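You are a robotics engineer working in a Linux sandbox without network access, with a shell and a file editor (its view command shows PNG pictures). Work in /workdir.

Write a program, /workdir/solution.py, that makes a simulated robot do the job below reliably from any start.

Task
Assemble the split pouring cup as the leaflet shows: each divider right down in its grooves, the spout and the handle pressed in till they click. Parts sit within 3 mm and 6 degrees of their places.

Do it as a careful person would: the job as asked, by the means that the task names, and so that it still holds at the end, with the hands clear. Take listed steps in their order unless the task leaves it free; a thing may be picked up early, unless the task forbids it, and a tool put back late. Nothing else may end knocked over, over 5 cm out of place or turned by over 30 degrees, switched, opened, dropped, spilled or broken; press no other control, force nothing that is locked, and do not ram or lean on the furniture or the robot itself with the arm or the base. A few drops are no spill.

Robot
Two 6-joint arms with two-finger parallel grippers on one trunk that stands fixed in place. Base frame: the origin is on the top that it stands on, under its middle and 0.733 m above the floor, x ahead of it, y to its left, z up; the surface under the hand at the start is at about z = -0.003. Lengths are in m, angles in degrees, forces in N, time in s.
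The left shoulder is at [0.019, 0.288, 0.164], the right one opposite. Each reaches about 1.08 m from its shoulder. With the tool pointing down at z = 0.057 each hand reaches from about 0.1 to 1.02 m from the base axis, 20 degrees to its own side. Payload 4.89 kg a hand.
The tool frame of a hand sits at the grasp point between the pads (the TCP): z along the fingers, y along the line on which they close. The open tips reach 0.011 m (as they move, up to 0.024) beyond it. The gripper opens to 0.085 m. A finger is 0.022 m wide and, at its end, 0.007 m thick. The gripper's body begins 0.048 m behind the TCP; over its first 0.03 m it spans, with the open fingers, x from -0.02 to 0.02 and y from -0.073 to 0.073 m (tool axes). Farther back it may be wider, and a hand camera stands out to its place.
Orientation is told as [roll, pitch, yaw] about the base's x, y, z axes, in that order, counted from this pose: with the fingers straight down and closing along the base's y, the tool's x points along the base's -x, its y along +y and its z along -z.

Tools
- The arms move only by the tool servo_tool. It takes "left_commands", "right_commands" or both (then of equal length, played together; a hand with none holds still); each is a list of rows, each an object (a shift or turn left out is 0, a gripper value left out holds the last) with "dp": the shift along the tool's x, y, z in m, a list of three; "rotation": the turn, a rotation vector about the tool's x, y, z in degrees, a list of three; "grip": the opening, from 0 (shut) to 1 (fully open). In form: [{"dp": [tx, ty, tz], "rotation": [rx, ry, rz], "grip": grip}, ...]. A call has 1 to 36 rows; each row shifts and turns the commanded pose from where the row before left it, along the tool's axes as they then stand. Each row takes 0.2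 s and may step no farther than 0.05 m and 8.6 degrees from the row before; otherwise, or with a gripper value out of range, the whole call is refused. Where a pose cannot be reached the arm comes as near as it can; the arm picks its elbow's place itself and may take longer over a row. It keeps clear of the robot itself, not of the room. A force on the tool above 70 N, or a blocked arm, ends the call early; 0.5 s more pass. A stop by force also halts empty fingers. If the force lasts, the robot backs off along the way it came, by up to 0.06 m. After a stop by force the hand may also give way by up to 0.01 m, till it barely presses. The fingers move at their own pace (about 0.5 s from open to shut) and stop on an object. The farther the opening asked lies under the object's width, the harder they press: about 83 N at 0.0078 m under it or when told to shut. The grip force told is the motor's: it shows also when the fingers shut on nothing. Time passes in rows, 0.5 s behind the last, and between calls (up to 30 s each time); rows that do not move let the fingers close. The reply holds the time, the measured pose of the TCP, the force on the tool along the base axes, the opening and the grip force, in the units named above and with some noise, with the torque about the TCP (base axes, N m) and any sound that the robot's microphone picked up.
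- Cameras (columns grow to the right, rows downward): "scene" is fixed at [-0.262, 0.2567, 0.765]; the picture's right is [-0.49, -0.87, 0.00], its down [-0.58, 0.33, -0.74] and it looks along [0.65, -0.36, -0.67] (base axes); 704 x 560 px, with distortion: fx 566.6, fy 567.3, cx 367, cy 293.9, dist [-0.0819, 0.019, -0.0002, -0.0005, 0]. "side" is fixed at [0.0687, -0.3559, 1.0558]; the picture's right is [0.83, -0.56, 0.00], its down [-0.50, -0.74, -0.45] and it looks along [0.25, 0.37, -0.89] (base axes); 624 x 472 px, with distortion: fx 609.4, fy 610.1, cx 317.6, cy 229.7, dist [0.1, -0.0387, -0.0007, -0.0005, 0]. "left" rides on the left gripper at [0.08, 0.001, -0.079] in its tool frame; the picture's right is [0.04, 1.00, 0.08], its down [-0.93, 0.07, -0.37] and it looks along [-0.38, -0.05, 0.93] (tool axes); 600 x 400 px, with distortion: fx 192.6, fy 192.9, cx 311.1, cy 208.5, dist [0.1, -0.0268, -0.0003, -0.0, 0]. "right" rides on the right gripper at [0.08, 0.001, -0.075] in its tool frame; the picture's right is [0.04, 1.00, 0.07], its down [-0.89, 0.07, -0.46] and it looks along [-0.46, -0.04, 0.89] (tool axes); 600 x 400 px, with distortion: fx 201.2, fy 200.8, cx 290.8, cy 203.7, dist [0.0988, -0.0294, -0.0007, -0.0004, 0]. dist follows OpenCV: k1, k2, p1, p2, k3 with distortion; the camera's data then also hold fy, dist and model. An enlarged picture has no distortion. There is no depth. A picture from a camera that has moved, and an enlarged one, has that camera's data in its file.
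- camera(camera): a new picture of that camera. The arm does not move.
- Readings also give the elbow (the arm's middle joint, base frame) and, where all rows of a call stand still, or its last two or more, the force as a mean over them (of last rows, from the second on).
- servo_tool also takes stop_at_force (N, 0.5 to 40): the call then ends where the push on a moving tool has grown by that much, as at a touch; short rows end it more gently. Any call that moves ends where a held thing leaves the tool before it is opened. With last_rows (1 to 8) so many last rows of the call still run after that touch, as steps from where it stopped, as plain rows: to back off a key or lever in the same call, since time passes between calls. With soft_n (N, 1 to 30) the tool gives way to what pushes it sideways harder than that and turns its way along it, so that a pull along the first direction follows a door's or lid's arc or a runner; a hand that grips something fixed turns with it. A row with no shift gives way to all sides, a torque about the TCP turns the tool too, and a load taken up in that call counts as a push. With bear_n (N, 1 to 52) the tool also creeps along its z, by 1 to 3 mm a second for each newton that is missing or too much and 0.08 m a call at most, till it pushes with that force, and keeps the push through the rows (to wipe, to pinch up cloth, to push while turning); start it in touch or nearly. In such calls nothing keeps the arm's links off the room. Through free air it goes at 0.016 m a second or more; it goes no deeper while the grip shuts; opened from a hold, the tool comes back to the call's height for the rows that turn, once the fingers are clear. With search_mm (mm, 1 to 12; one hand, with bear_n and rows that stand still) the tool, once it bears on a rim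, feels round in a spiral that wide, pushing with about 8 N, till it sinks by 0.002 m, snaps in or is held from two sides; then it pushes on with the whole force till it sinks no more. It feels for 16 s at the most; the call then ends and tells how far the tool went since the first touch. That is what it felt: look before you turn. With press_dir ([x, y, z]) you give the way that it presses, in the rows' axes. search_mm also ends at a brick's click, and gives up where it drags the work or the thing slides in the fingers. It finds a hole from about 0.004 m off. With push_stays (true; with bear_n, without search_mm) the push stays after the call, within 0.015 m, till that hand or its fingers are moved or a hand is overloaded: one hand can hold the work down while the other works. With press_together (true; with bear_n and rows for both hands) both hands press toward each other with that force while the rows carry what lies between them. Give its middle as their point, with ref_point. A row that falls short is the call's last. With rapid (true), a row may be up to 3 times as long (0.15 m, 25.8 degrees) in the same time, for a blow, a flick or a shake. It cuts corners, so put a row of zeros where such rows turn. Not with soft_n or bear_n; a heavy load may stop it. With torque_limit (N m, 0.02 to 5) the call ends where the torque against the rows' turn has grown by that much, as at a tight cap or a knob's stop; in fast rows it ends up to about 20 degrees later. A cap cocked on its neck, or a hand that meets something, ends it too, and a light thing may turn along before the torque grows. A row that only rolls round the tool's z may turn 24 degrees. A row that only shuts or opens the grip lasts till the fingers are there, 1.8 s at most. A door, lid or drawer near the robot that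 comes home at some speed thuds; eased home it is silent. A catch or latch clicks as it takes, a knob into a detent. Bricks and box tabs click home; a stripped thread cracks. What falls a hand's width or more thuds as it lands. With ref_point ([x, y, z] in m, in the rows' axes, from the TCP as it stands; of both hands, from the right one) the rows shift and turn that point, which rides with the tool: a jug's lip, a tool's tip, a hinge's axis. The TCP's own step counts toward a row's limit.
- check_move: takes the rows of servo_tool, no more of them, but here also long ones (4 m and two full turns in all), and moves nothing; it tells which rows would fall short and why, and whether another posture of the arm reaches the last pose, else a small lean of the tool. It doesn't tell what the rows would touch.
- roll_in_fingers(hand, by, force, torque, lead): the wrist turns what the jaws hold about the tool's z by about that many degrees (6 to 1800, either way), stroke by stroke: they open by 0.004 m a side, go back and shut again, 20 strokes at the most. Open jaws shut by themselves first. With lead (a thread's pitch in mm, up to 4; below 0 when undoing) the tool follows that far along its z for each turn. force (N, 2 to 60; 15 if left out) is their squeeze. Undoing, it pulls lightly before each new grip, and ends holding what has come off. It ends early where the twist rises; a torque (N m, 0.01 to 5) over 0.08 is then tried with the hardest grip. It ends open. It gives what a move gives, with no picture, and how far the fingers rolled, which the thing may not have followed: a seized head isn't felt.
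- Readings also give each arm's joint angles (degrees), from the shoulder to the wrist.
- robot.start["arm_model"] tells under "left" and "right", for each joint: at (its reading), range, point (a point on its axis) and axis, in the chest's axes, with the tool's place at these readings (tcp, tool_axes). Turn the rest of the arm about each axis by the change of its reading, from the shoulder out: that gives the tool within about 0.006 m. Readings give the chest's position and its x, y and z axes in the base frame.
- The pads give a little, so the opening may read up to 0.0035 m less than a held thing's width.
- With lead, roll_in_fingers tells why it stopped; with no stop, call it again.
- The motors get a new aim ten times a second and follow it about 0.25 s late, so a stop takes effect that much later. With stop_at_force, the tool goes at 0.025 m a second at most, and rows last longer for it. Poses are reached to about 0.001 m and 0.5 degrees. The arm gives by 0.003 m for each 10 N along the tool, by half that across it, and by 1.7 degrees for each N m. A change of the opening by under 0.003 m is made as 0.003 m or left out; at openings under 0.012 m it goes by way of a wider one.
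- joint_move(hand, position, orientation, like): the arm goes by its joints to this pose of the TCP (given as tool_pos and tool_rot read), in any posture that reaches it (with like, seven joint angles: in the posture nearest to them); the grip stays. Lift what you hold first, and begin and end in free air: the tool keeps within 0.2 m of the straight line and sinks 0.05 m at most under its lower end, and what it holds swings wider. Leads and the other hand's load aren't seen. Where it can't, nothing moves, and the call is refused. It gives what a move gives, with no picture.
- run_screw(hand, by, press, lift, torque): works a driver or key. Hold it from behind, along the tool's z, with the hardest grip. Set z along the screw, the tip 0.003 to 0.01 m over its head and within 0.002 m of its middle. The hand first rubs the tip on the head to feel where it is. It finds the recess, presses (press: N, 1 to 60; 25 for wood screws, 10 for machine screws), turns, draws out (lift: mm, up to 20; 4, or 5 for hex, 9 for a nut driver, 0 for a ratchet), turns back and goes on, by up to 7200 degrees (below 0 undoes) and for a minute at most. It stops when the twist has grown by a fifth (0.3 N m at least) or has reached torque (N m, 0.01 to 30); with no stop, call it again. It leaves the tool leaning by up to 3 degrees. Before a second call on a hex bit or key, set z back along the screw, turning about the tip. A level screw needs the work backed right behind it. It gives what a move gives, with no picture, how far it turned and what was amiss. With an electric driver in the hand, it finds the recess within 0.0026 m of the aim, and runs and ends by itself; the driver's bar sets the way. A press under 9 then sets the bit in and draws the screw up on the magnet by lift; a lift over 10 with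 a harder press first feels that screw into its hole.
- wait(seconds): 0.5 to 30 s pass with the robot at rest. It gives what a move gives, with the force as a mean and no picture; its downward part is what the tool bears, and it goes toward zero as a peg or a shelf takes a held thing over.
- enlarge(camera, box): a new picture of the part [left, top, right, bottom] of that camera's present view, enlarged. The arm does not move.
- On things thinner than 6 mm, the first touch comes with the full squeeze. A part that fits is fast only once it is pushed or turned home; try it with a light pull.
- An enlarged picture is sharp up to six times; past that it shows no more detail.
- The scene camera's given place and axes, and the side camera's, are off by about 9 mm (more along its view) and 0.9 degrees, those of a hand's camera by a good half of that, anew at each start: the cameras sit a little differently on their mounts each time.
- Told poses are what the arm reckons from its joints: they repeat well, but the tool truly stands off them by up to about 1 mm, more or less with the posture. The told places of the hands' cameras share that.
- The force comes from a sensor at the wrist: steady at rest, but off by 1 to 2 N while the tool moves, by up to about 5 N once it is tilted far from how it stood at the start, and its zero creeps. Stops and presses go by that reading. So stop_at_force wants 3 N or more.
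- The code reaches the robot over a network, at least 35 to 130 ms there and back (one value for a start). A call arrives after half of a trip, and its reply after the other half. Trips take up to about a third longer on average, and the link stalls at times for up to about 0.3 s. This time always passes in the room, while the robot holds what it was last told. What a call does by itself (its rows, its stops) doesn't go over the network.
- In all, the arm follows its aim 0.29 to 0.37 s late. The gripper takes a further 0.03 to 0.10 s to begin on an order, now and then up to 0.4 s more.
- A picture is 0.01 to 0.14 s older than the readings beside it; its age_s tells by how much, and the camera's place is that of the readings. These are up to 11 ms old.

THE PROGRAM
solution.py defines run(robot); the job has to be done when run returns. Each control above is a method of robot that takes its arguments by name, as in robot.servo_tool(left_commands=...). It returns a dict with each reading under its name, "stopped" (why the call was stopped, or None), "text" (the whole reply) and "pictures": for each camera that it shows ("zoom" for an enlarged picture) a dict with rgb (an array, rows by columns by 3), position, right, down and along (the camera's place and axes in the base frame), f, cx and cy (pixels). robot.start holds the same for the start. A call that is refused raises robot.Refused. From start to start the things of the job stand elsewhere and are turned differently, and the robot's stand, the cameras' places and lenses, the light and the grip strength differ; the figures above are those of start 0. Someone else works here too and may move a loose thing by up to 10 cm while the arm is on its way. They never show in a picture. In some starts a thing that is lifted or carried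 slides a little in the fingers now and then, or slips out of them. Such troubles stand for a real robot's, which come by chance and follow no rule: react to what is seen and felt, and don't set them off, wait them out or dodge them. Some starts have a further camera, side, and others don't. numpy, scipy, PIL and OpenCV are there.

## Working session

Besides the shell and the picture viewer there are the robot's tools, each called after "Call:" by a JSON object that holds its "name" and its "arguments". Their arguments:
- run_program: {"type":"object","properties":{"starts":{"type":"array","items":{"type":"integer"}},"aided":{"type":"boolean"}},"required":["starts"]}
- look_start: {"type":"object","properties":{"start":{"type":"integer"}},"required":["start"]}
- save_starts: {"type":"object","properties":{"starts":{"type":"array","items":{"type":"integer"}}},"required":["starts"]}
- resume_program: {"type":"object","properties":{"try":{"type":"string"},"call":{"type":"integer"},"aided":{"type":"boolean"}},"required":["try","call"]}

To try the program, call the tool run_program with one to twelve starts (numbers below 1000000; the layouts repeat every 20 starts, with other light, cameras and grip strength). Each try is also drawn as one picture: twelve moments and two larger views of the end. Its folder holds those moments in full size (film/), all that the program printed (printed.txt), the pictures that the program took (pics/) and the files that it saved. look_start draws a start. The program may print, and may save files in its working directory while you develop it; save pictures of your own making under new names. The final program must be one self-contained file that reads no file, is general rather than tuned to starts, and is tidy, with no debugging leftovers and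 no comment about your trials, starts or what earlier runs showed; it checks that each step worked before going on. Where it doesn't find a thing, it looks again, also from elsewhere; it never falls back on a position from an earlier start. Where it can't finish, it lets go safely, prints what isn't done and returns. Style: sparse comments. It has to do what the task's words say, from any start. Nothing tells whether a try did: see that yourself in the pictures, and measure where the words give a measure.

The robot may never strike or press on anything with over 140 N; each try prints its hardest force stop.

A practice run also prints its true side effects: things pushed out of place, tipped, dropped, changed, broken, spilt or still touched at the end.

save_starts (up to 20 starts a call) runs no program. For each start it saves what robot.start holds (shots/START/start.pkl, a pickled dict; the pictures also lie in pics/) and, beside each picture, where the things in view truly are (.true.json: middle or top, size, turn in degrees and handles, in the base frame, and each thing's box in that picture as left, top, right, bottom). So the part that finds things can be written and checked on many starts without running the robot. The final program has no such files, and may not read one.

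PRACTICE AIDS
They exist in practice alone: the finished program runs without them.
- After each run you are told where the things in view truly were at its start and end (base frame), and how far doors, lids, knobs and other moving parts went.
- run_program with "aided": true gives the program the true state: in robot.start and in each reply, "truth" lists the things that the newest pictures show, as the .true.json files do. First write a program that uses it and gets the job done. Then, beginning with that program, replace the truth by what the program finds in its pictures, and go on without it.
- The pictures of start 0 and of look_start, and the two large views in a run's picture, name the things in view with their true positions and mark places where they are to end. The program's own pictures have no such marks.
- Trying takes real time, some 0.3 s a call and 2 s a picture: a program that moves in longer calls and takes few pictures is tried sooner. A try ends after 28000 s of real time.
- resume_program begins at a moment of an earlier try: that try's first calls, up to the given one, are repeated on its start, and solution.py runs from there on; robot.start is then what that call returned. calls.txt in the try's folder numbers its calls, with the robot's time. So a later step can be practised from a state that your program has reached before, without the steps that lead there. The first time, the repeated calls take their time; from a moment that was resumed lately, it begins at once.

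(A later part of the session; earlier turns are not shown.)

```bash
cd /workdir && cat src/p4_* src/p5_*
```

```text
# ---------------------------------------------------------------- seeing the parts

def ramp(values, zero, one):
    return np.clip((values - zero) / (one - zero), 0, 1)


def purity(view, colour):
    hue, _, value = view.hsv
    strong, weak = (view.balanced[..., "rgb".index(channel)] for channel in colour.channels)
    off = np.abs(wrap(hue - np.mean(colour.hues))) - np.ptp(colour.hues) / 2
    return ramp(off, 3, -3) * (strong - weak) / (value + 0.02)


def likeness(view, kind):
    """How much each pixel looks like this kind of part, from 0 to 1."""
    key = kind.name, kind.vivid
    if key not in view.tints:
        _, saturation, value = view.hsv
        if kind.colour:
            tint = ramp(purity(view, kind.colour) * np.maximum(value, 1) ** 1.5, kind.vivid - 0.14, kind.vivid)
        else:
            tint = ramp(np.log(value + 0.05), 0.15, -1) * ramp(saturation, 0.4, 0.15)
        view.tints[key] = tint.astype(np.float32)
    return view.tints[key]


def tune_colour(views, kind):
    """Asks for as pure a colour as the part shows, which keeps wood from passing for yellow or red."""
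    if kind.colour:
        shown = max(np.percentile(purity(view, kind.colour), 96) for view in views)
        kind.vivid = np.clip(0.78 * shown, *kind.colour.vivid)


def things_in(view):
    _, saturation, value = view.hsv
    return ((saturation > 0.2) | (value < 0.65)).astype(np.uint8)


def votes(views, ballots, points):
    """For each point, the sum over the views of what their ballot images hold at it."""
    return sum(np.nan_to_num(sample(ballot * (1 - view.hidden), view.project(points)))
               for view, ballot in zip(views, ballots))


def spot_parts(views, kind, board, grid):
    """The lumps of grid points that look like this kind from several sides: (weight, middle, top) of each."""
    ballots = []
    for view in views:
        like = likeness(view, kind)
        labels = cv2.connectedComponents(cv2.dilate((like > 0.2).astype(np.uint8), None))[1]
        room = np.isin(labels, np.concatenate([labels[0], labels[-1], labels[:, 0], labels[:, -1]]))
        room &= cover(view, [board], 0) == 0
        bare = cv2.dilate(things_in(view), None, iterations=3) == 0
        ballots.append(cv2.dilate(like * ~room, None) - bare)
    tally = votes(views, ballots, grid)
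    labels = label(tally > 1.6)[0]
    points, weights, labels = grid[labels > 0], tally[labels > 0], labels[labels > 0]
    lumps = [labels == number for number in np.flatnonzero(np.bincount(labels) > 25)]
    return [(weights[i].sum(), np.average(points[i], 0, weights[i] ** 2), points[i, 2].max()) for i in lumps]


def spot_obstacles(views, board, part, grid):
    """Where in the grid something other than the part stands out against the board."""
    outlines = [cover(view, part, 2) for view in views]
    ballots = [(4.0 * cv2.dilate(things_in(view), None) - 3) * cover(view, [board], 0) * (1 - outline)
               for view, outline in zip(views, outlines)]
    before_part = votes(views, outlines, grid) * (grid[..., 2] > np.vstack(part)[:, 2].max())
    labels = label(votes(views, ballots, grid) - before_part / 2 > 2.5)[0]
    return (labels > 0) & (np.bincount(labels.ravel()) > 200)[labels]


def match_roughly(views, kind, guesses, floor):
    """The poses near the guesses whose silhouettes cover the most of the part's colour, best first."""
    worths = []
    for view in views:
        like = likeness(view, kind)
        _, saturation, value = view.hsv
        bare = ramp(saturation, 0.3, 0.15) * (ramp(value, 0.4, 0.6) if kind.colour else 1)
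        worth = like - (1 - like) * (0.3 + 0.7 * bare)
        if not kind.colour:  # a sharp outline tells a dark part from its shadow
            worth += 10 * (like - cv2.GaussianBlur(like, (0, 0), 8))
        worths.append(cv2.resize(worth * (1 - view.hidden), None, fx=1 / 3, fy=1 / 3, interpolation=cv2.INTER_AREA))
    cuts = np.cumsum([len(piece) for piece in kind.shape])[:-1]

    def cost(x, frame):
        points, total = place(frame @ kind.nudge(x), kind.corners), 0
        points[:, 2] = np.maximum(points[:, 2], floor)
        for view, worth in zip(views, worths):
            mask = draw(np.zeros(worth.shape, np.uint8), np.split((view.project(points) - 1) / 3, cuts))
            total -= worth[mask > 0].sum()
        return total

    def improve(frame, step, tries):
        simplex = np.vstack([np.zeros(6), step * np.diag([1, 1, 1, 2, 2, 2])])
        best = minimize(cost, np.zeros(6), (frame,), "Nelder-Mead",
                        options={"initial_simplex": simplex, "maxfev": tries, "xatol": 0.3, "fatol": 5})
        return best.fun, frame @ kind.nudge(best.x)

    for step, tries, keep in ((8, 100, 8), (-5, 250, 5), (3, 200, 4)):
        guesses = [frame for _, frame in cheapest(improve(frame, step, tries) for frame in guesses)[:keep]]
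    return guesses


def match_part(view, kind, frame, reach, floor):
    points, ways = [], []
    for piece in kind.shape:
        hull = piece[cv2.convexHull(view.project(place(frame, piece)).astype(np.float32), returnPoints=False)[:, 0]]
        for a, b in zip(hull, np.roll(hull, -1, 0)):
            count = int(norm(b - a) / 1.5)
            points += [a + (b - a) * (i + 0.5) / count for i in range(count)]
            ways += [unit(b - a)] * count
    points = np.array(points)
    pixels = view.project(place(frame, points))
    normals = unit((view.project(place(frame, points + 0.1 * np.array(ways))) - pixels)[:, ::-1] * (1, -1))
    seen = sample(cover(view, placed(frame, kind.shape), 0), pixels + 2.5 * normals) < 0.5
    seen &= (sample(view.hidden, pixels) == 0) & (place(frame, points)[:, 2] > floor)
    points, pixels, normals = points[seen], pixels[seen], normals[seen]
    reach = np.clip(reach / view.pixel_size(place(frame, kind.middle)), 1.5, 60)
    steps = np.arange(-reach - 3.5, reach + 3.51, 0.5)
    line = pixels[:, None] + steps[:, None] * normals[:, None]
    colours, like = view.colours(line), sample(likeness(view, kind), line)
    change = norm(colours[:, 7:-5] - colours[:, 5:-7], axis=-1)
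    offsets, strength = peaks(change * ramp(like[:, :-12] - like[:, 12:], 0, 0.3), steps[6:-6])
    return Edges(view, points, pixels + offsets[:, None] * normals, normals, strength > 1.5)


def fit_part(views, kind, frame, floor):
    """Moves the part onto its outlines above the floor: (pose, the share of them met in each view)."""
    for reach in (4, 2.5, 1.5, 1):
        matches = [match_part(view, kind, frame, reach, floor) for view in views]

        def residuals(x):
            return np.concatenate([soften(m.gaps(frame @ kind.nudge(x)), reach / 4) for m in matches] + [0.05 * x])

        frame = frame @ kind.nudge(least_squares(residuals, np.zeros(6), max_nfev=20).x)
    return frame, np.array([m.share(frame) for m in matches])


def locate_part(views, kind, guesses, floor=-np.inf):
    starts = match_roughly(views, kind, guesses, floor) + guesses[:1]
    return max((fit_part(views, kind, frame, floor) for frame in starts), key=lambda fit: fit[1].mean())


def standing_guesses(kind, middle):
    yaws = range(0, 180, 20) if kind.is_divider else range(0, 360, 45)
    return [pose(middle, yaw * Z) @ pose(-kind.middle) for yaw in yaws]


def lying_guesses(kind, middle):
    falls = (90 * X, 45 * X, 135 * X) if kind.is_divider else (90 * X, -90 * X, 180 * X, 90 * Y, -90 * Y, 0 * Y)
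    turns = [pose(turn=fall) for fall in falls]
    if kind.is_divider:
        turns += [pose(turn=lean * X) @ pose(turn=90 * Y) for lean in (-45, 45)]
    return [pose(middle, yaw * Z) @ turn @ pose(-kind.middle) for turn in turns for yaw in range(0, 360, 36)]


# ---------------------------------------------------------------- the robot

UPPER_ARM, FOREARM, WRIST_ASIDE, WRIST_AHEAD, WRIST_TO_TCP = 425.0, 392.0, 133.3, 100.0, 242.4


class Hand:
    def __init__(self, rig, name, side):
        self.rig, self.name, self.side = rig, name, side
        self.offset, self.camera_error, self.white = np.zeros(3), np.eye(4), np.ones(3)
        self.base = 1000 * np.add(rig.robot.start["arm_model"][name]["point"][0], rig.readings["chest position"])
        self.lens = rig.robot.camera(camera=name)["pictures"][name]
        self.mount = inv(self.told) @ camera_pose(self.lens)
        self.aim, self.holding = self.told, None

    def reading(self, what):
        return np.array(self.rig.readings[f"{self.name}_{what}"], float)

    @property
    def told(self):
        frame = pose(1000 * self.reading("tool_pos"))
        frame[:3, :3] = Rotation.from_euler("xyz", self.reading("tool_rot"), degrees=True).as_matrix()
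        return frame @ DOWN

    @property
    def pose(self):
        return pose(self.offset) @ self.told

    @property
    def opening(self):
        return 1000 * float(self.reading("gripper_width"))

    @property
    def force(self):
        return self.reading("force")

    @property
    def shortfall(self):
        """How far the tool is off its aim, beyond what the force on it explains; a degree counts as 2 mm."""
        error = inv(self.aim) @ self.told
        return max(norm(error[:3, 3]), 2 * norm(turn_of(error))) - norm(self.force)

    @property
    def load(self):
        """The corners of what it holds, in the tool's frame."""
        return place(self.holding.held, self.holding.kind.corners) if self.holding else np.zeros((0, 3))

    @property
    def pieces(self):
        return placed(self.pose, gripper_shape(self.opening))

    def elbow(self, tool):
        """Where the elbow stands from the arm's base at this tool pose; None if that is out of easy reach."""
        way = place(tool, -WRIST_TO_TCP * Z) - self.base
        ahead = toward(heading(way) + self.side * np.degrees(np.arcsin(min(WRIST_ASIDE / norm(way[:2]), 1))))
        way -= WRIST_AHEAD * unit(np.cross(tool[:3, 2], np.cross(Z, ahead)))
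        span = np.hypot(way @ ahead, way[2])
        if not 185 < span < UPPER_ARM + FOREARM - 25:
            return None
        rise = np.arctan2(way[2], way @ ahead) + np.arccos(
            (UPPER_ARM ** 2 + span ** 2 - FOREARM ** 2) / (2 * UPPER_ARM * span))
        return UPPER_ARM * (np.cos(rise) * ahead + np.sin(rise) * Z)

    def yaw_and_lean(self, frame):
        """Splits a tool pose into a yaw within the wrist's range and the lean that follows it."""
        upright = frame @ DOWN
        yaw = heading((upright[0, 0] + upright[1, 1], upright[1, 0] - upright[0, 1]))
        yaw = wrap(yaw + 40 * self.side) - 40 * self.side
        return yaw, turn_of(pose(turn=-yaw * Z) @ upright)

    def route(self, goals, step):
        """The told poses, one a row, that lead through the goals."""
        route = [self.aim]
        for goal in goals:
            start, goal = route[-1], pose(-self.offset) @ goal
            (yaw0, lean0), (yaw1, lean1) = self.yaw_and_lean(start), self.yaw_and_lean(goal)
            way = goal[:3, 3] - start[:3, 3]
            for count in itertools.count(int(max(norm(way) / step, abs(yaw1 - yaw0) / 8.4)) + 1):
                leg = [pose(start[:3, 3] + t * way, (yaw0 + t * (yaw1 - yaw0)) * Z)
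                       @ pose(turn=lean0 + t * (lean1 - lean0)) @ DOWN for t in np.linspace(0, 1, count + 1)]
                if all(norm(turn_of(inv(a) @ b)) < 8.5 for a, b in zip(leg, leg[1:])):
                    break
            route += leg[1:]
        return route

    def move(self, *goals, **options):
        return self.rig.move({self: goals}, **options)

    def settle(self, goal):
        """Goes to the goal and works off what the arm falls short of it."""
        self.move(goal, step=15)
        for _ in range(3):
            error = inv(self.aim) @ self.told
            if norm(error[:3, 3]) < 0.7 and norm(turn_of(error)) < 0.3:
                return
            self.aim = self.aim @ pose(0.7 * error[:3, 3], 0.7 * turn_of(error))
            self.move(goal)

    def wipe(self, goals, force):
        """Goes slowly through the goals while it bears down with this force; it stops where it meets something."""
        commands, rows = f"{self.name}_commands", rows_along(self.route(goals, 3))
        self.rig.servo(**{commands: [{}] * 5}, bear_n=force)
        log('bearing', self.force, self.reading('wrist_torque'))
        for first in range(0, len(rows), 36):
            stopped = self.rig.servo(**{commands: rows[first:first + 36]}, bear_n=force, stop_at_force=7 + force / 2)
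            log('wiped', stopped, self.force, (self.pose - goals[-1])[:3, 3], self.reading('wrist_torque'))
            if stopped:
                break
        self.aim = self.told

    def grip(self, opening):
        if self.rig.servo(**{f"{self.name}_commands": [{"grip": float(np.clip(opening / 85, 0, 1))}, {}, {}]}):
            self.aim = self.told

    def let_go(self, by):
        """Opens by about so much, and farther while the fingers still squeeze."""
        start, self.holding = self.opening, None
        for more in (0, 1.5, 3.5, 7, 12):
            self.grip(start + by + more)
            log('released', self.opening, self.reading("grasp_force"), self.force)
            if self.reading("grasp_force") < 1.5 and self.opening > min(start + 1, 84):
                break

    def looking_from(self, point, yaw, pitch=0):
        """The tool pose that puts the camera at this point."""
        frame = tool_pose(point, yaw, pitch)
        return frame @ pose(-self.mount[:3, 3])

    def look(self, points=None, margin=0):
        """An enlarged view of the points with a margin round them, or the camera's whole view."""
        size = np.array(np.shape(self.lens["rgb"])[1::-1])
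        low, high = np.zeros(2), size
        if points is not None:
            local = place(inv(self.pose @ self.mount @ self.camera_error), points)
            local = np.vstack([local + margin * way for way in (X, -X, Y, -Y)])
            flat = np.clip(local[:, :2] / np.maximum(local[:, 2:], 20), -1.6, 1.6)
            square = np.minimum((flat ** 2).sum(1, keepdims=True), 3)
            k1, k2 = self.lens.get("dist", (0, 0))[:2]
            pixels = self.lens["f"] * flat * (1 + k1 * square + k2 * square ** 2) + (self.lens["cx"], self.lens["cy"])
            low = np.clip(pixels.min(0), 0, size - 60)
            high = np.clip(pixels.max(0), low + 60, size)
        reply = self.rig.robot.enlarge(camera=self.name, box=[int(v) for v in (*low, *high)])
        view = View(reply["pictures"]["zoom"], self)
        pieces = self.pieces[:-2] + self.rig.other(self).pieces
        return view.hiding([piece for piece in pieces if place(inv(view.pose), piece)[:, 2].min() > 10], 6)


def rows_along(route):
    steps = [inv(a) @ b for a, b in zip(route, route[1:])]
    return [{"dp": (step[:3, 3] / 1000).tolist(), "rotation": turn_of(step).tolist()} for step in steps]


class Rig:
    def __init__(self, robot):
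        self.robot, self.readings, self.clicked = robot, robot.wait(seconds=0.5), False
        self.hands = Hand(self, "left", 1), Hand(self, "right", -1)

    def other(self, hand):
        return self.hands[hand is self.hands[0]]

    def servo(self, **arguments):
        self.readings = self.robot.servo_tool(**arguments)
        self.clicked |= any(sound in str(self.readings.get("heard")) for sound in ("snap", "click"))
        return self.readings["stopped"]

    @staticmethod
    def routes(goals, step):
        routes = {hand: hand.route(way, step) for hand, way in goals.items()}
        count = max(len(route) for route in routes.values()) + 1
        return {hand: route + route[-1:] * (count - len(route)) for hand, route in routes.items()}, count

    def can_move(self, goals):
        routes, count = self.routes(goals, 45)
        picks = np.linspace(0, count - 1, min(count, 37)).round().astype(int)
        reply = self.robot.check_move(**{f"{hand.name}_commands": rows_along([route[i] for i in picks])
                                         for hand, route in routes.items()})
        return "fall short" not in reply["text"]

    def follow(self, goals, step, opening, touch):
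        routes, count = self.routes(goals, step)
        for first in range(0, count - 1, 36):
            arguments = {"stop_at_force": touch} if touch else {}
            for hand, route in routes.items():
                leg = route[first:first + 37]
                arguments[f"{hand.name}_commands"] = rows = rows_along(leg)
                if opening is not None:
                    rows[0]["grip"] = float(np.clip(opening / 85, 0, 1))
            stopped = self.servo(**arguments)
            for hand, route in routes.items():
                hand.aim = route[first:first + 37][-1]
            shortfall = max(hand.shortfall for hand in routes)
            if stopped or shortfall > 4:
                for hand in routes:
                    hand.aim = hand.told
                return stopped, shortfall
        return None, 0

    def move(self, goals, step=45, opening=None, touch=None, leeway=0):
        """Takes each hand through its goals. With touch it feels its way, and tells whether it met that force."""
        stopped, shortfall = self.follow(goals, step, opening, touch)
        if not stopped and 0 < shortfall < 40:
            log('SHORT', shortfall)
            stopped, shortfall = self.follow({hand: way[-1:] for hand, way in goals.items()}, step, None, touch)
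        if stopped and touch and "force" in stopped:
            return True
        if stopped or shortfall > leeway:
            raise Trouble(stopped or "an arm fell short of its aim")
        return False
```

```bash
cd /workdir && cat src/p6_* src/p7_*
```

```text
# ---------------------------------------------------------------- the bench
# The board's frame lies on the board under the cup, with x toward the leaflet.

BOARD_FRONT, BOARD_BACK, BOARD_SIDE = -189.5, 133, 408
LEAFLET_SIDE, LEAFLET_SLOPE, WALL_BEHIND_BOARD = 240, 1.45, 195
ELBOW_BEYOND_BASE, ELBOW_BEYOND_CUP, TOO_HARD = 80, 590, 500


class Bench:
    """What is known of the things on the board, and the ways to look at them."""

    def __init__(self, rig):
        self.rig, self.hands = rig, rig.hands
        self.cup, self.upright_cup, self.board, self.scale, self.yaw = None, None, None, 1.0, 0.0
        self.seated, self.overview, self.visited = [], [], []

    def rest(self, *hands):
        goals = {}
        for hand in hands:
            at = place(pose(hand.base, self.yaw * Z), (330, -150 * hand.side, 420))
            if norm(at - hand.pose[:3, 3]) > 10:
                goals[hand] = [tool_pose(at, self.yaw - 60 * hand.side)]
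        if goals:
            self.rig.move(goals, leeway=100)

    def reachable(self, hand, *tools):
        self.rest(self.rig.other(hand))
        return self.rig.can_move({hand: tools})

    def on_board(self, points):
        return np.moveaxis(place(inv(self.board), points), -1, 0)

    def inside_edge(self, points):
        """How far inside the board's edge the points lie."""
        x, y, _ = self.on_board(points) / self.scale
        return self.scale * np.min([x - BOARD_FRONT, BOARD_BACK - x, BOARD_SIDE - np.abs(y)], 0)

    def bears(self, tool, opening):
        """Whether the board is under both finger tips."""
        return self.inside_edge(place(tool, box(0, (-opening / 2 - 4, opening / 2 + 4), tip_reach(opening)))).min() > 6

    def board_top(self):
        return place(self.board, self.scale * box((BOARD_FRONT + 8, BOARD_BACK - 8), (8 - BOARD_SIDE, BOARD_SIDE - 8), 0))

    def above_ground(self, points):
        return self.on_board(points)[2] + BOARD_THICKNESS * (self.inside_edge(points) < -2.5)

    def meets_backdrop(self, points):
        x, y, z = self.on_board(points)
        behind = x + 0.12 * z + 2 - self.scale * BOARD_BACK
        on_leaflet = (np.abs(y) < LEAFLET_SIDE) & (z + BOARD_THICKNESS < LEAFLET_SLOPE * behind)
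        return on_leaflet | (behind > WALL_BEHIND_BOARD)

    def aloft(self, tool, load=np.zeros((0, 3))):
        """The tool pose at the height where it and its load (in the tool's frame) clear all that is on the board."""
        points = place(tool, np.vstack(gripper_shape(0) + gripper_shape(85) + [load]))
        return pose((height(self.cup) + 40 - points[:, 2].min()) * Z) @ tool

    def lean_inward(self, hand, tool):
        return hand.side * tool[:3, 2] @ self.board[:3, 1]

    def effort(self, hand, *tools):
        """What speaks against these tool poses: the leaflet and wall behind, a wall beside, the wrist's range."""
        room = max(ELBOW_BEYOND_BASE, ELBOW_BEYOND_CUP - abs(self.on_board(hand.base)[1]))
        costs = []
        for tool in tools:
            elbow = hand.elbow(tool)
            if elbow is None or self.meets_backdrop(place(tool, gripper_points(20))).any():
                return np.inf
            costs.append(10 * max(hand.side * elbow @ self.board[:3, 1] - room, 0)
                         + 10 * (abs(hand.yaw_and_lean(tool)[0] + 40 * hand.side) / 100) ** 4
                         + 80 * max(self.lean_inward(hand, tool), 0)
                         + norm((tool[:3, 3] - hand.base)[:2]) / 10)
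        return max(costs)

    def spot_cup(self):
        """Looks down on the table, from one place after another, for the cup's rim."""
        level = BOARD_THICKNESS + CUP_HEIGHT if self.cup is None else height(self.cup)
        self.rig.move({hand: [pose(max(345 - height(hand.pose), 0) * Z) @ hand.pose] for hand in self.hands}, opening=85)
        for x, y in ((340, 170), (280, 260), (390, 200)):
            self.rig.move({hand: [hand.looking_from((x, hand.side * y, 435), 0, 15)] for hand in self.hands})
            rings = []
            for hand in self.hands:
                middle = np.array([x, hand.side * (y - 110), level])
                rings.append(find_ring(hand.look([middle], 200), middle, 200, 1.0))
            yield from (centre for score, centre, _ in cheapest(rings)[::-1] if score > 0.4)

    def survey_cup(self):
        """Views the cup from all sides with both hands. The first time, that also calibrates their cameras."""
        for middle in self.spot_cup():
            views, rings = [], []
            for hand in self.hands:
                self.rest(self.rig.other(hand))
                for yaw, pitch, back, rise in ((0, 22, 10, 200), (60, 0, 60, 150), (0, -22, 110, 125),
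                                               (-90, 0, 80, 160), (-135, -15, 230, 200)):
                    yaw *= hand.side
                    hand.move(hand.looking_from(middle - back * toward(yaw) + rise * Z, yaw, pitch), leeway=60)
                    view = hand.look(middle + 70 * toward(np.arange(0, 360, 30)), 12 if views else 25)
                    ring = find_ring(view, middle, 30, 0.5)
                    if ring[0] > (0.55 if self.cup is None else 0.35):
                        middle = middle if views else ring[1]
                        views.append(view)
                        rings.append(ring)
            if all(sum(view.hand is hand for view in views) >= 4 for hand in self.hands):
                if (self.take_bearings if self.cup is None else self.regain_cup)(views, rings):
                    return
        raise Trouble("the cup wasn't found")

    def take_bearings(self, views, rings):
        cup, self.scale, share = calibrate(self.hands, views, rings)
        log('cup', cup[:3, 3], heading(cup[:3, 0]), self.scale, share, len(views), self.hands[0].offset)
        if share < 0.55:
            return False
        self.cup, self.upright_cup, self.yaw = cup, cup, wrap(2 * heading(cup[:3, 0])) / 2
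        self.board = pose(cup[:3, 3] - self.scale * CUP_HEIGHT * Z, self.yaw * Z)
        ring = place(self.board, 100 * toward(np.arange(0, 360, 3)))
        for hand in self.hands:
            colours = [view.colours(view.project(ring)) for view in views if view.hand is hand]
            hand.white = np.nanmedian(np.vstack(colours), 0)
        dev_state(self)
        return True

    def regain_cup(self, views, rings):
        centres = [centre for _, centre, _ in rings]
        yaw = find_cup_turn(views, [pose(at) for at in centres], [self.scale] * len(views), np.arange(-180, 180, 0.5))
        return self.refit_cup(views, [], True, pose(np.median(centres, 0), yaw * Z))

    def refit_cup(self, views, pieces, turning, guess=None, least=0.5):
        """Takes the cup's pose anew from these views, in which the pieces hide some of it; tells if it was there."""
        pieces = [np.maximum(piece, (-np.inf, -np.inf, height(self.cup) - 5)) for piece in pieces + self.seated_pieces()]
        cup, share = track_cup([view.hiding(pieces) for view in views], self.upright_cup if guess is None else guess,
                               self.scale, turning)
        log('cup moved', (inv(self.cup) @ cup)[:3, 3], turn_of(inv(self.cup) @ cup), share)
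        if share < least:
            return False
        self.cup = cup
        if tilt(cup) < 0.1:
            self.upright_cup, shift = cup, (cup - self.board)[:3, 3] * (1, 1, 0)
            if 4 < norm(shift) < 15:  # the blocks hold the cup, so the board went with it
                self.board = pose(shift) @ self.board
        return True

    def cup_pieces(self):
        return [place(self.cup, self.scale * piece) for piece in CUP_SHAPE]

    def seated_pieces(self, only=None):
        return [place(self.cup @ seat, piece) for kind, seat in self.seated if only in (None, kind)
                for piece in kind.shape]

    def watch(self, watcher, points):
        """Two slanting views of the points and the cup."""
        yaws = [self.yaw - watcher.side * yaw for yaw in (112, 158)]
        yaws.sort(key=lambda yaw: abs(yaw - watcher.yaw_and_lean(watcher.pose)[0]))
        middle = np.maximum(points.mean(0), (-np.inf, -np.inf, height(self.cup)))
        views = []
        for yaw in yaws:
            for back in (240, 290, 340):
                post = watcher.looking_from(middle - back * toward(yaw) + 195 * Z, yaw, -15)
                if self.rig.can_move({watcher: [post]}):
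                    break
            watcher.move(post, opening=85, leeway=100)
            views.append(watcher.look(np.vstack([points, place(self.cup, CUP_POINTS)]), 12))
        watcher.move(pose((back - 320) * toward(yaw)) @ watcher.pose, leeway=100)
        return views

    def scan(self):
        self.overview, self.visited = [], []
        for places in ((340, -70), (210, -210), (70, -340)):
            self.rig.move({hand: [hand.looking_from(place(self.board, (0, y, 385)), self.yaw, 18)]
                           for hand, y in zip(self.hands, places)}, opening=85, leeway=100)
            self.overview += [hand.look() for hand in self.hands]

    def sightings(self, kind):
        """(Middle, top) of what looks like a loose part of this kind, the likeliest first."""
        grid = place(self.board, lattice(np.arange(BOARD_FRONT - 60, BOARD_BACK + 20, 4),
                                         np.arange(-BOARD_SIDE - 40, BOARD_SIDE + 40, 4),
                                         np.arange(-BOARD_THICKNESS, 130, 4)))
        known = self.seated_pieces(kind) if kind.colour else self.cup_pieces() + self.seated_pieces()
        views, ranked = [view.hiding(known, 1) for view in self.overview], []
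        for weight, middle, top in spot_parts(views, kind, self.board_top(), grid):
            x, y, z = self.on_board(middle)
            on_board = self.inside_edge(middle) > 0 and x < BOARD_BACK - 15
            in_cup = np.hypot(x, y) < RIM_IN and z > CUP_HEIGHT / 2
            if all(norm((middle - point)[:2]) > 30 for point in self.visited):
                ranked.append((-weight * (20 if in_cup else 1 if on_board else 0.1), middle, top))
        log('lumps', kind.name, [(int(-w), *self.on_board(m).round().astype(int)) for w, m, _ in cheapest(ranked)[:5]])
        return [sighting[1:] for sighting in cheapest(ranked)[:4]]

    def viewpoints(self, middle, top):
        """A hand and three of its poses that look at the spot: from both sides and from above."""
        above = np.append(middle[:2], max(height(self.board) + 235, top + 125))
        plans = []
        for hand, turn, pitch in itertools.product(self.hands, (0, 50, 130), (0, 15, 30)):
            yaw = self.yaw - hand.side * turn
            tools = [hand.looking_from(place(pose(above, yaw * Z), (4 * pitch - back, hand.side * aside, pitch)), yaw, pitch)
                     for back, aside in ((65, -95), (65, 85), (20, 0))]
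            plans.append((self.effort(hand, *tools) + turn / 2 + pitch, hand, tools))
        for effort, hand, tools in cheapest(plans):
            if effort < TOO_HARD and self.reachable(hand, *tools):
                return hand, tools
        return None, []

    def examine(self, kind, middle, top, expected=()):
        """Looks closely for such a part at the spot, standing or lying; None if there is none."""
        hand, tools = self.viewpoints(middle, top)
        if not hand:
            return None
        if kind.is_divider and norm((middle - self.cup[:3, 3])[:2]) < RIM_OUT:
            standing = height(self.cup) - 3, standing_guesses(kind, np.append(middle[:2], top - TAB_TOP / 2))
        else:
            standing = height(self.board) + STAND_HEIGHT, standing_guesses(kind, middle)
        views, fits, earlier = [], [], list(expected)
        for posts, (floor, guesses) in ((tools[:2], standing), (tools[2:], (-np.inf, lying_guesses(kind, middle)))):
            for post in posts:
                hand.move(post, opening=85)
                views.append(hand.look([middle], 80).hiding(self.seated_pieces(kind), 1))
            tune_colour(views, kind)
            frame, shares = locate_part(views, kind, earlier + guesses, floor)
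            dev_fit('find', views, kind, frame, shares, self.board)
            earlier.append(frame)
            if shares.mean() > 0.45 and np.percentile(self.above_ground(place(frame, kind.points)), 3) > -4:
                fits.append((-shares.sum(), Find(frame, floor, views)))
                if shares.mean() > 0.65 and tilt(frame) < 8:
                    break
        return cheapest(fits)[0][1] if fits else None

    def find(self, kind, expected=None):
        """A loose part of this kind; it is sought first in the pose that is expected."""
        for again in range(2):
            if again or not self.overview:
                self.scan()
            spots = self.sightings(kind) + ([(place(self.cup, 15 * Z), height(self.cup) + 30)] if again else [])
            if expected is not None and not again:
                spots.insert(0, (place(expected, kind.middle), place(expected, kind.corners)[:, 2].max(), [expected]))
            for spot in spots:
                found = self.examine(kind, *spot)
                if found:
                    self.visited.append(place(found.frame, kind.middle))
                    return found
        raise Lost(f"no {kind.name} was found")


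RUN_UP, GENTLY, CLEAR = 50, 25, 100
SHIFT_PITCH, SHIFT_STEPS = np.array([10, 10, 15]), np.array([34, 22, 12])
SHIFTS = SHIFT_PITCH * lattice(*(np.arange(-steps, steps + 1) for steps in SHIFT_STEPS))


class Terrain:
    """A part that was found, and the room that is left round it. A shift of it is (x, y, turn about its middle)."""

    CELL = 3

    def __init__(self, bench, kind, found):
        self.bench, self.kind, self.found, self.frame = bench, kind, found, found.frame
        self.points, self.middle = place(self.frame, kind.points), place(self.frame, kind.middle)
        self.outline = place(self.frame, filled(kind.shape, 14))
        self.level = bench.on_board(self.points)[2].min()
        radii = norm(place(inv(bench.cup), self.points)[:, :2], axis=1) / bench.scale
        self.on_cup = radii.mean() < RIM_IN or (self.level > 50 and radii.min() < SOCKET_END)
        self.slope = 90 - abs(90 - angle_between(self.frame[:3, 1], Z)) if kind.is_divider else 0
        self.flat = kind.is_divider and self.slope < 4
        self.standing = tilt(self.frame) < 8 and not self.on_cup

    @cached_property
    def field(self):
        bench = self.bench
        corner = bench.board @ pose((BOARD_FRONT - 70, bench.on_board(self.middle)[1] - 270, -BOARD_THICKNESS))
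        grid = place(corner, self.CELL * lattice(range(150), range(180), range(48)))
        grid[..., 2] = np.maximum(grid[..., 2], height(bench.board) + 9)  # stains lie flat, things rise
        views = [view.hiding(bench.cup_pieces() + bench.seated_pieces()) for view in bench.overview + self.found.views]
        taken = spot_obstacles(views, bench.board_top(), placed(self.frame, self.kind.shape), grid)
        taken &= grid[..., 2] < height(bench.cup) + 22
        known = [place(bench.cup, bench.scale * CUP_SOLID), place(bench.board, bench.scale * CUP_BLOCKS)]
        known += [place(bench.cup @ seat, filled(kind.shape, 2)) for kind, seat in bench.seated]
        cells = np.round(place(inv(corner), np.vstack(known)) / self.CELL).astype(int)
        taken[tuple(cells[((cells >= 0) & (cells < taken.shape)).all(1)].T)] = True
        return corner, ramp(self.CELL * distance_transform_edt(~taken), 10, 1.5) ** 2

    def crowding(self, points):
        """For each point: from 0 if it is well clear of the other things to 1 if it meets one."""
        corner, values = self.field
        return map_coordinates(values, np.moveaxis(place(inv(corner), points), -1, 0) / self.CELL, order=1)

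    def hindrance(self, tool, *openings):
        """What speaks against moving in along the fingers to this pose; from CLEAR on they are likely to touch."""
        if self.standing:
            return 0
        points = np.vstack([place(tool @ pose(-back * Z), gripper_points(*openings)) for back in (0, RUN_UP / 3, RUN_UP)])
        if self.bench.above_ground(points).min() < 0.8:
            return np.inf
        crowding = self.crowding(points)
        return 80 * crowding.max() + 5 * np.sqrt(crowding.sum())

    def open_grips(self, frame, limit=CLEAR):
        """(Cost, grip) for each grip on the part in this pose whose hindrance is under the limit."""
        for grip in self.kind.grips + ([] if self.standing else self.kind.spare_grips):
            slant = 180 - tilt(frame @ grip.tool)
            hindrance = self.hindrance(frame @ grip.tool, grip.width, grip.opening) if slant < 65 else np.inf
            if hindrance < limit:
                yield grip.cost + slant + hindrance ** 2 / 40, grip

    def way_out(self, tool):
        """The first move of the gripped part, after which it can go straight up without taking anything along."""
        if self.standing:
            return 25 * Z
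        _, normal, along = self.frame[:3, :3].T
        slopes = unit(Z - normal * normal[2]), along * np.sign(along[2])
        moves = [25 * Z] + [length * slope for slope in slopes for length in (40, 80)]
        moves += [length * (way + 0.2 * Z) for way in toward(np.arange(0, 360, 30)) for length in (15, 35)]
        points = np.vstack([self.points[::3], place(tool, gripper_points(20))[::3]])

        def cost(move):
            path = np.vstack([np.linspace(0 * Z, move, 7)[1:], np.linspace(move, move + 90 * Z, 16)[1:]])
            swept = points + path[:, None]
            met = (self.crowding(swept) ** 4 + self.bench.meets_backdrop(swept)).sum(1)
            return met.sum() + norm(move[:2]) * (1 + met[:6].sum()) / 10

        return min(moves, key=cost)

    def shifting(self, shift):
        return pose(self.middle + shift * (1, 1, 0), shift[2] * Z) @ pose(-self.middle)

    def shifts_to_edge(self):
        """After these a flat divider juts out over the board's edge, with a side or with its tab."""
        bench, shifts = self.bench, []
        spots = [((BOARD_FRONT, y, 0), 180) for y in range(-360, 361, 30)]
        spots += [((x, side * BOARD_SIDE, 0), side * 90) for x in range(-120, 91, 30) for side in (-1, 1)]
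        for (spot, outward), turn in itertools.product(spots, (-90, 0, 90)):
            spot = bench.scale * np.array(spot) - 11 * toward(outward)
            if all(norm((spot - bench.on_board(hand.base))[:2]) > 220 for hand in bench.hands):
                way = place(bench.board, spot) - self.middle
                shifts.append((*way[:2], wrap(bench.yaw + outward + turn - heading(self.frame[:3, 2]))))
        return np.array(shifts)

    @property
    def tab_grip(self):
        return grips_at(tab_pinches((0,), (0,)), self.bench.scale)[0]

    def nips(self):
        """The tool poses with the tips astride a lying divider's tab."""
        spot = np.append(place(self.frame, self.kind.crown - 5 * Z)[:2], self.points[:, 2].min())
        return [tips_over(spot, heading(self.frame[:3, 2]) + turn, 0, self.tab_grip.opening) for turn in (0, 180)]

    def shifts_to_free_tab(self):
        fingers = place(self.nips()[0], filled(gripper_shape(self.tab_grip.opening + 8)[:-2], 25))
        return SHIFTS[(self.crowding_by_shift(fingers)[1] < 0.05) & (norm(SHIFTS, axis=3) > 20)]

    def crowding_by_shift(self, body):
        """The sum and the worst of the crowding of these points, which go along with the part, after each shift."""
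        results = []
        for turn in SHIFTS[0, 0, :, 2]:
            points = SHIFTS[:, :, :1] * (1, 1, 0) + place(self.shifting(turn * Z), body)
            crowding = np.maximum(self.crowding(points), self.bench.meets_backdrop(points))
            results.append((crowding.sum(2), crowding.max(2)))
        return np.moveaxis(results, 0, -1)

    def free_paths(self, goals):
        """The paths on which the part slides to one of these shifts, the freest first, as lists of displacements."""
        hand = self.middle + 40 * toward(np.arange(0, 360, 30)) + 80 * Z
        crowding, worst = self.crowding_by_shift(np.vstack([self.outline, hand]))
        blocked = (worst > 0.95) | (self.bench.inside_edge(self.middle + SHIFTS * (1, 1, 0)) < 3)
        tolls, lengths = 2 * crowding + 30 * blocked, norm(lattice(*[(-1, 0, 1)] * 3), axis=-1)
        costs = np.where(SHIFTS.any(3), np.inf, 0)
        for _ in range(80):
            costs = np.minimum(costs, grey_erosion(costs, structure=-lengths, mode="nearest") + tolls)
        goals = np.reshape(goals, (-1, 3))
        goals = goals[(np.abs(goals) <= SHIFT_PITCH * SHIFT_STEPS).all(1)]
        cells = np.round(goals / SHIFT_PITCH).astype(int) + SHIFT_STEPS
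        padded = np.pad(costs, 1, constant_values=np.inf)
        for i in np.argsort((costs + 6 * tolls)[tuple(cells.T)])[:12]:
            trail = [cells[i]]
            while (trail[0] != SHIFT_STEPS).any():
                around = np.where(lengths > 0, padded[tuple(slice(j, j + 3) for j in trail[0])] + lengths, np.inf)
                trail.insert(0, trail[0] + np.unravel_index(around.argmin(), around.shape) - 1)
            trail = tuple(np.transpose(trail))
            log('slide', costs[tuple(cells[i])], goals[i], ''.join(str(int(b)) for b in blocked[trail]))
            if not blocked[trail][5:].any():
                yield [self.shifting(shift) for shift in (*SHIFTS[trail][:-1], goals[i])]
```

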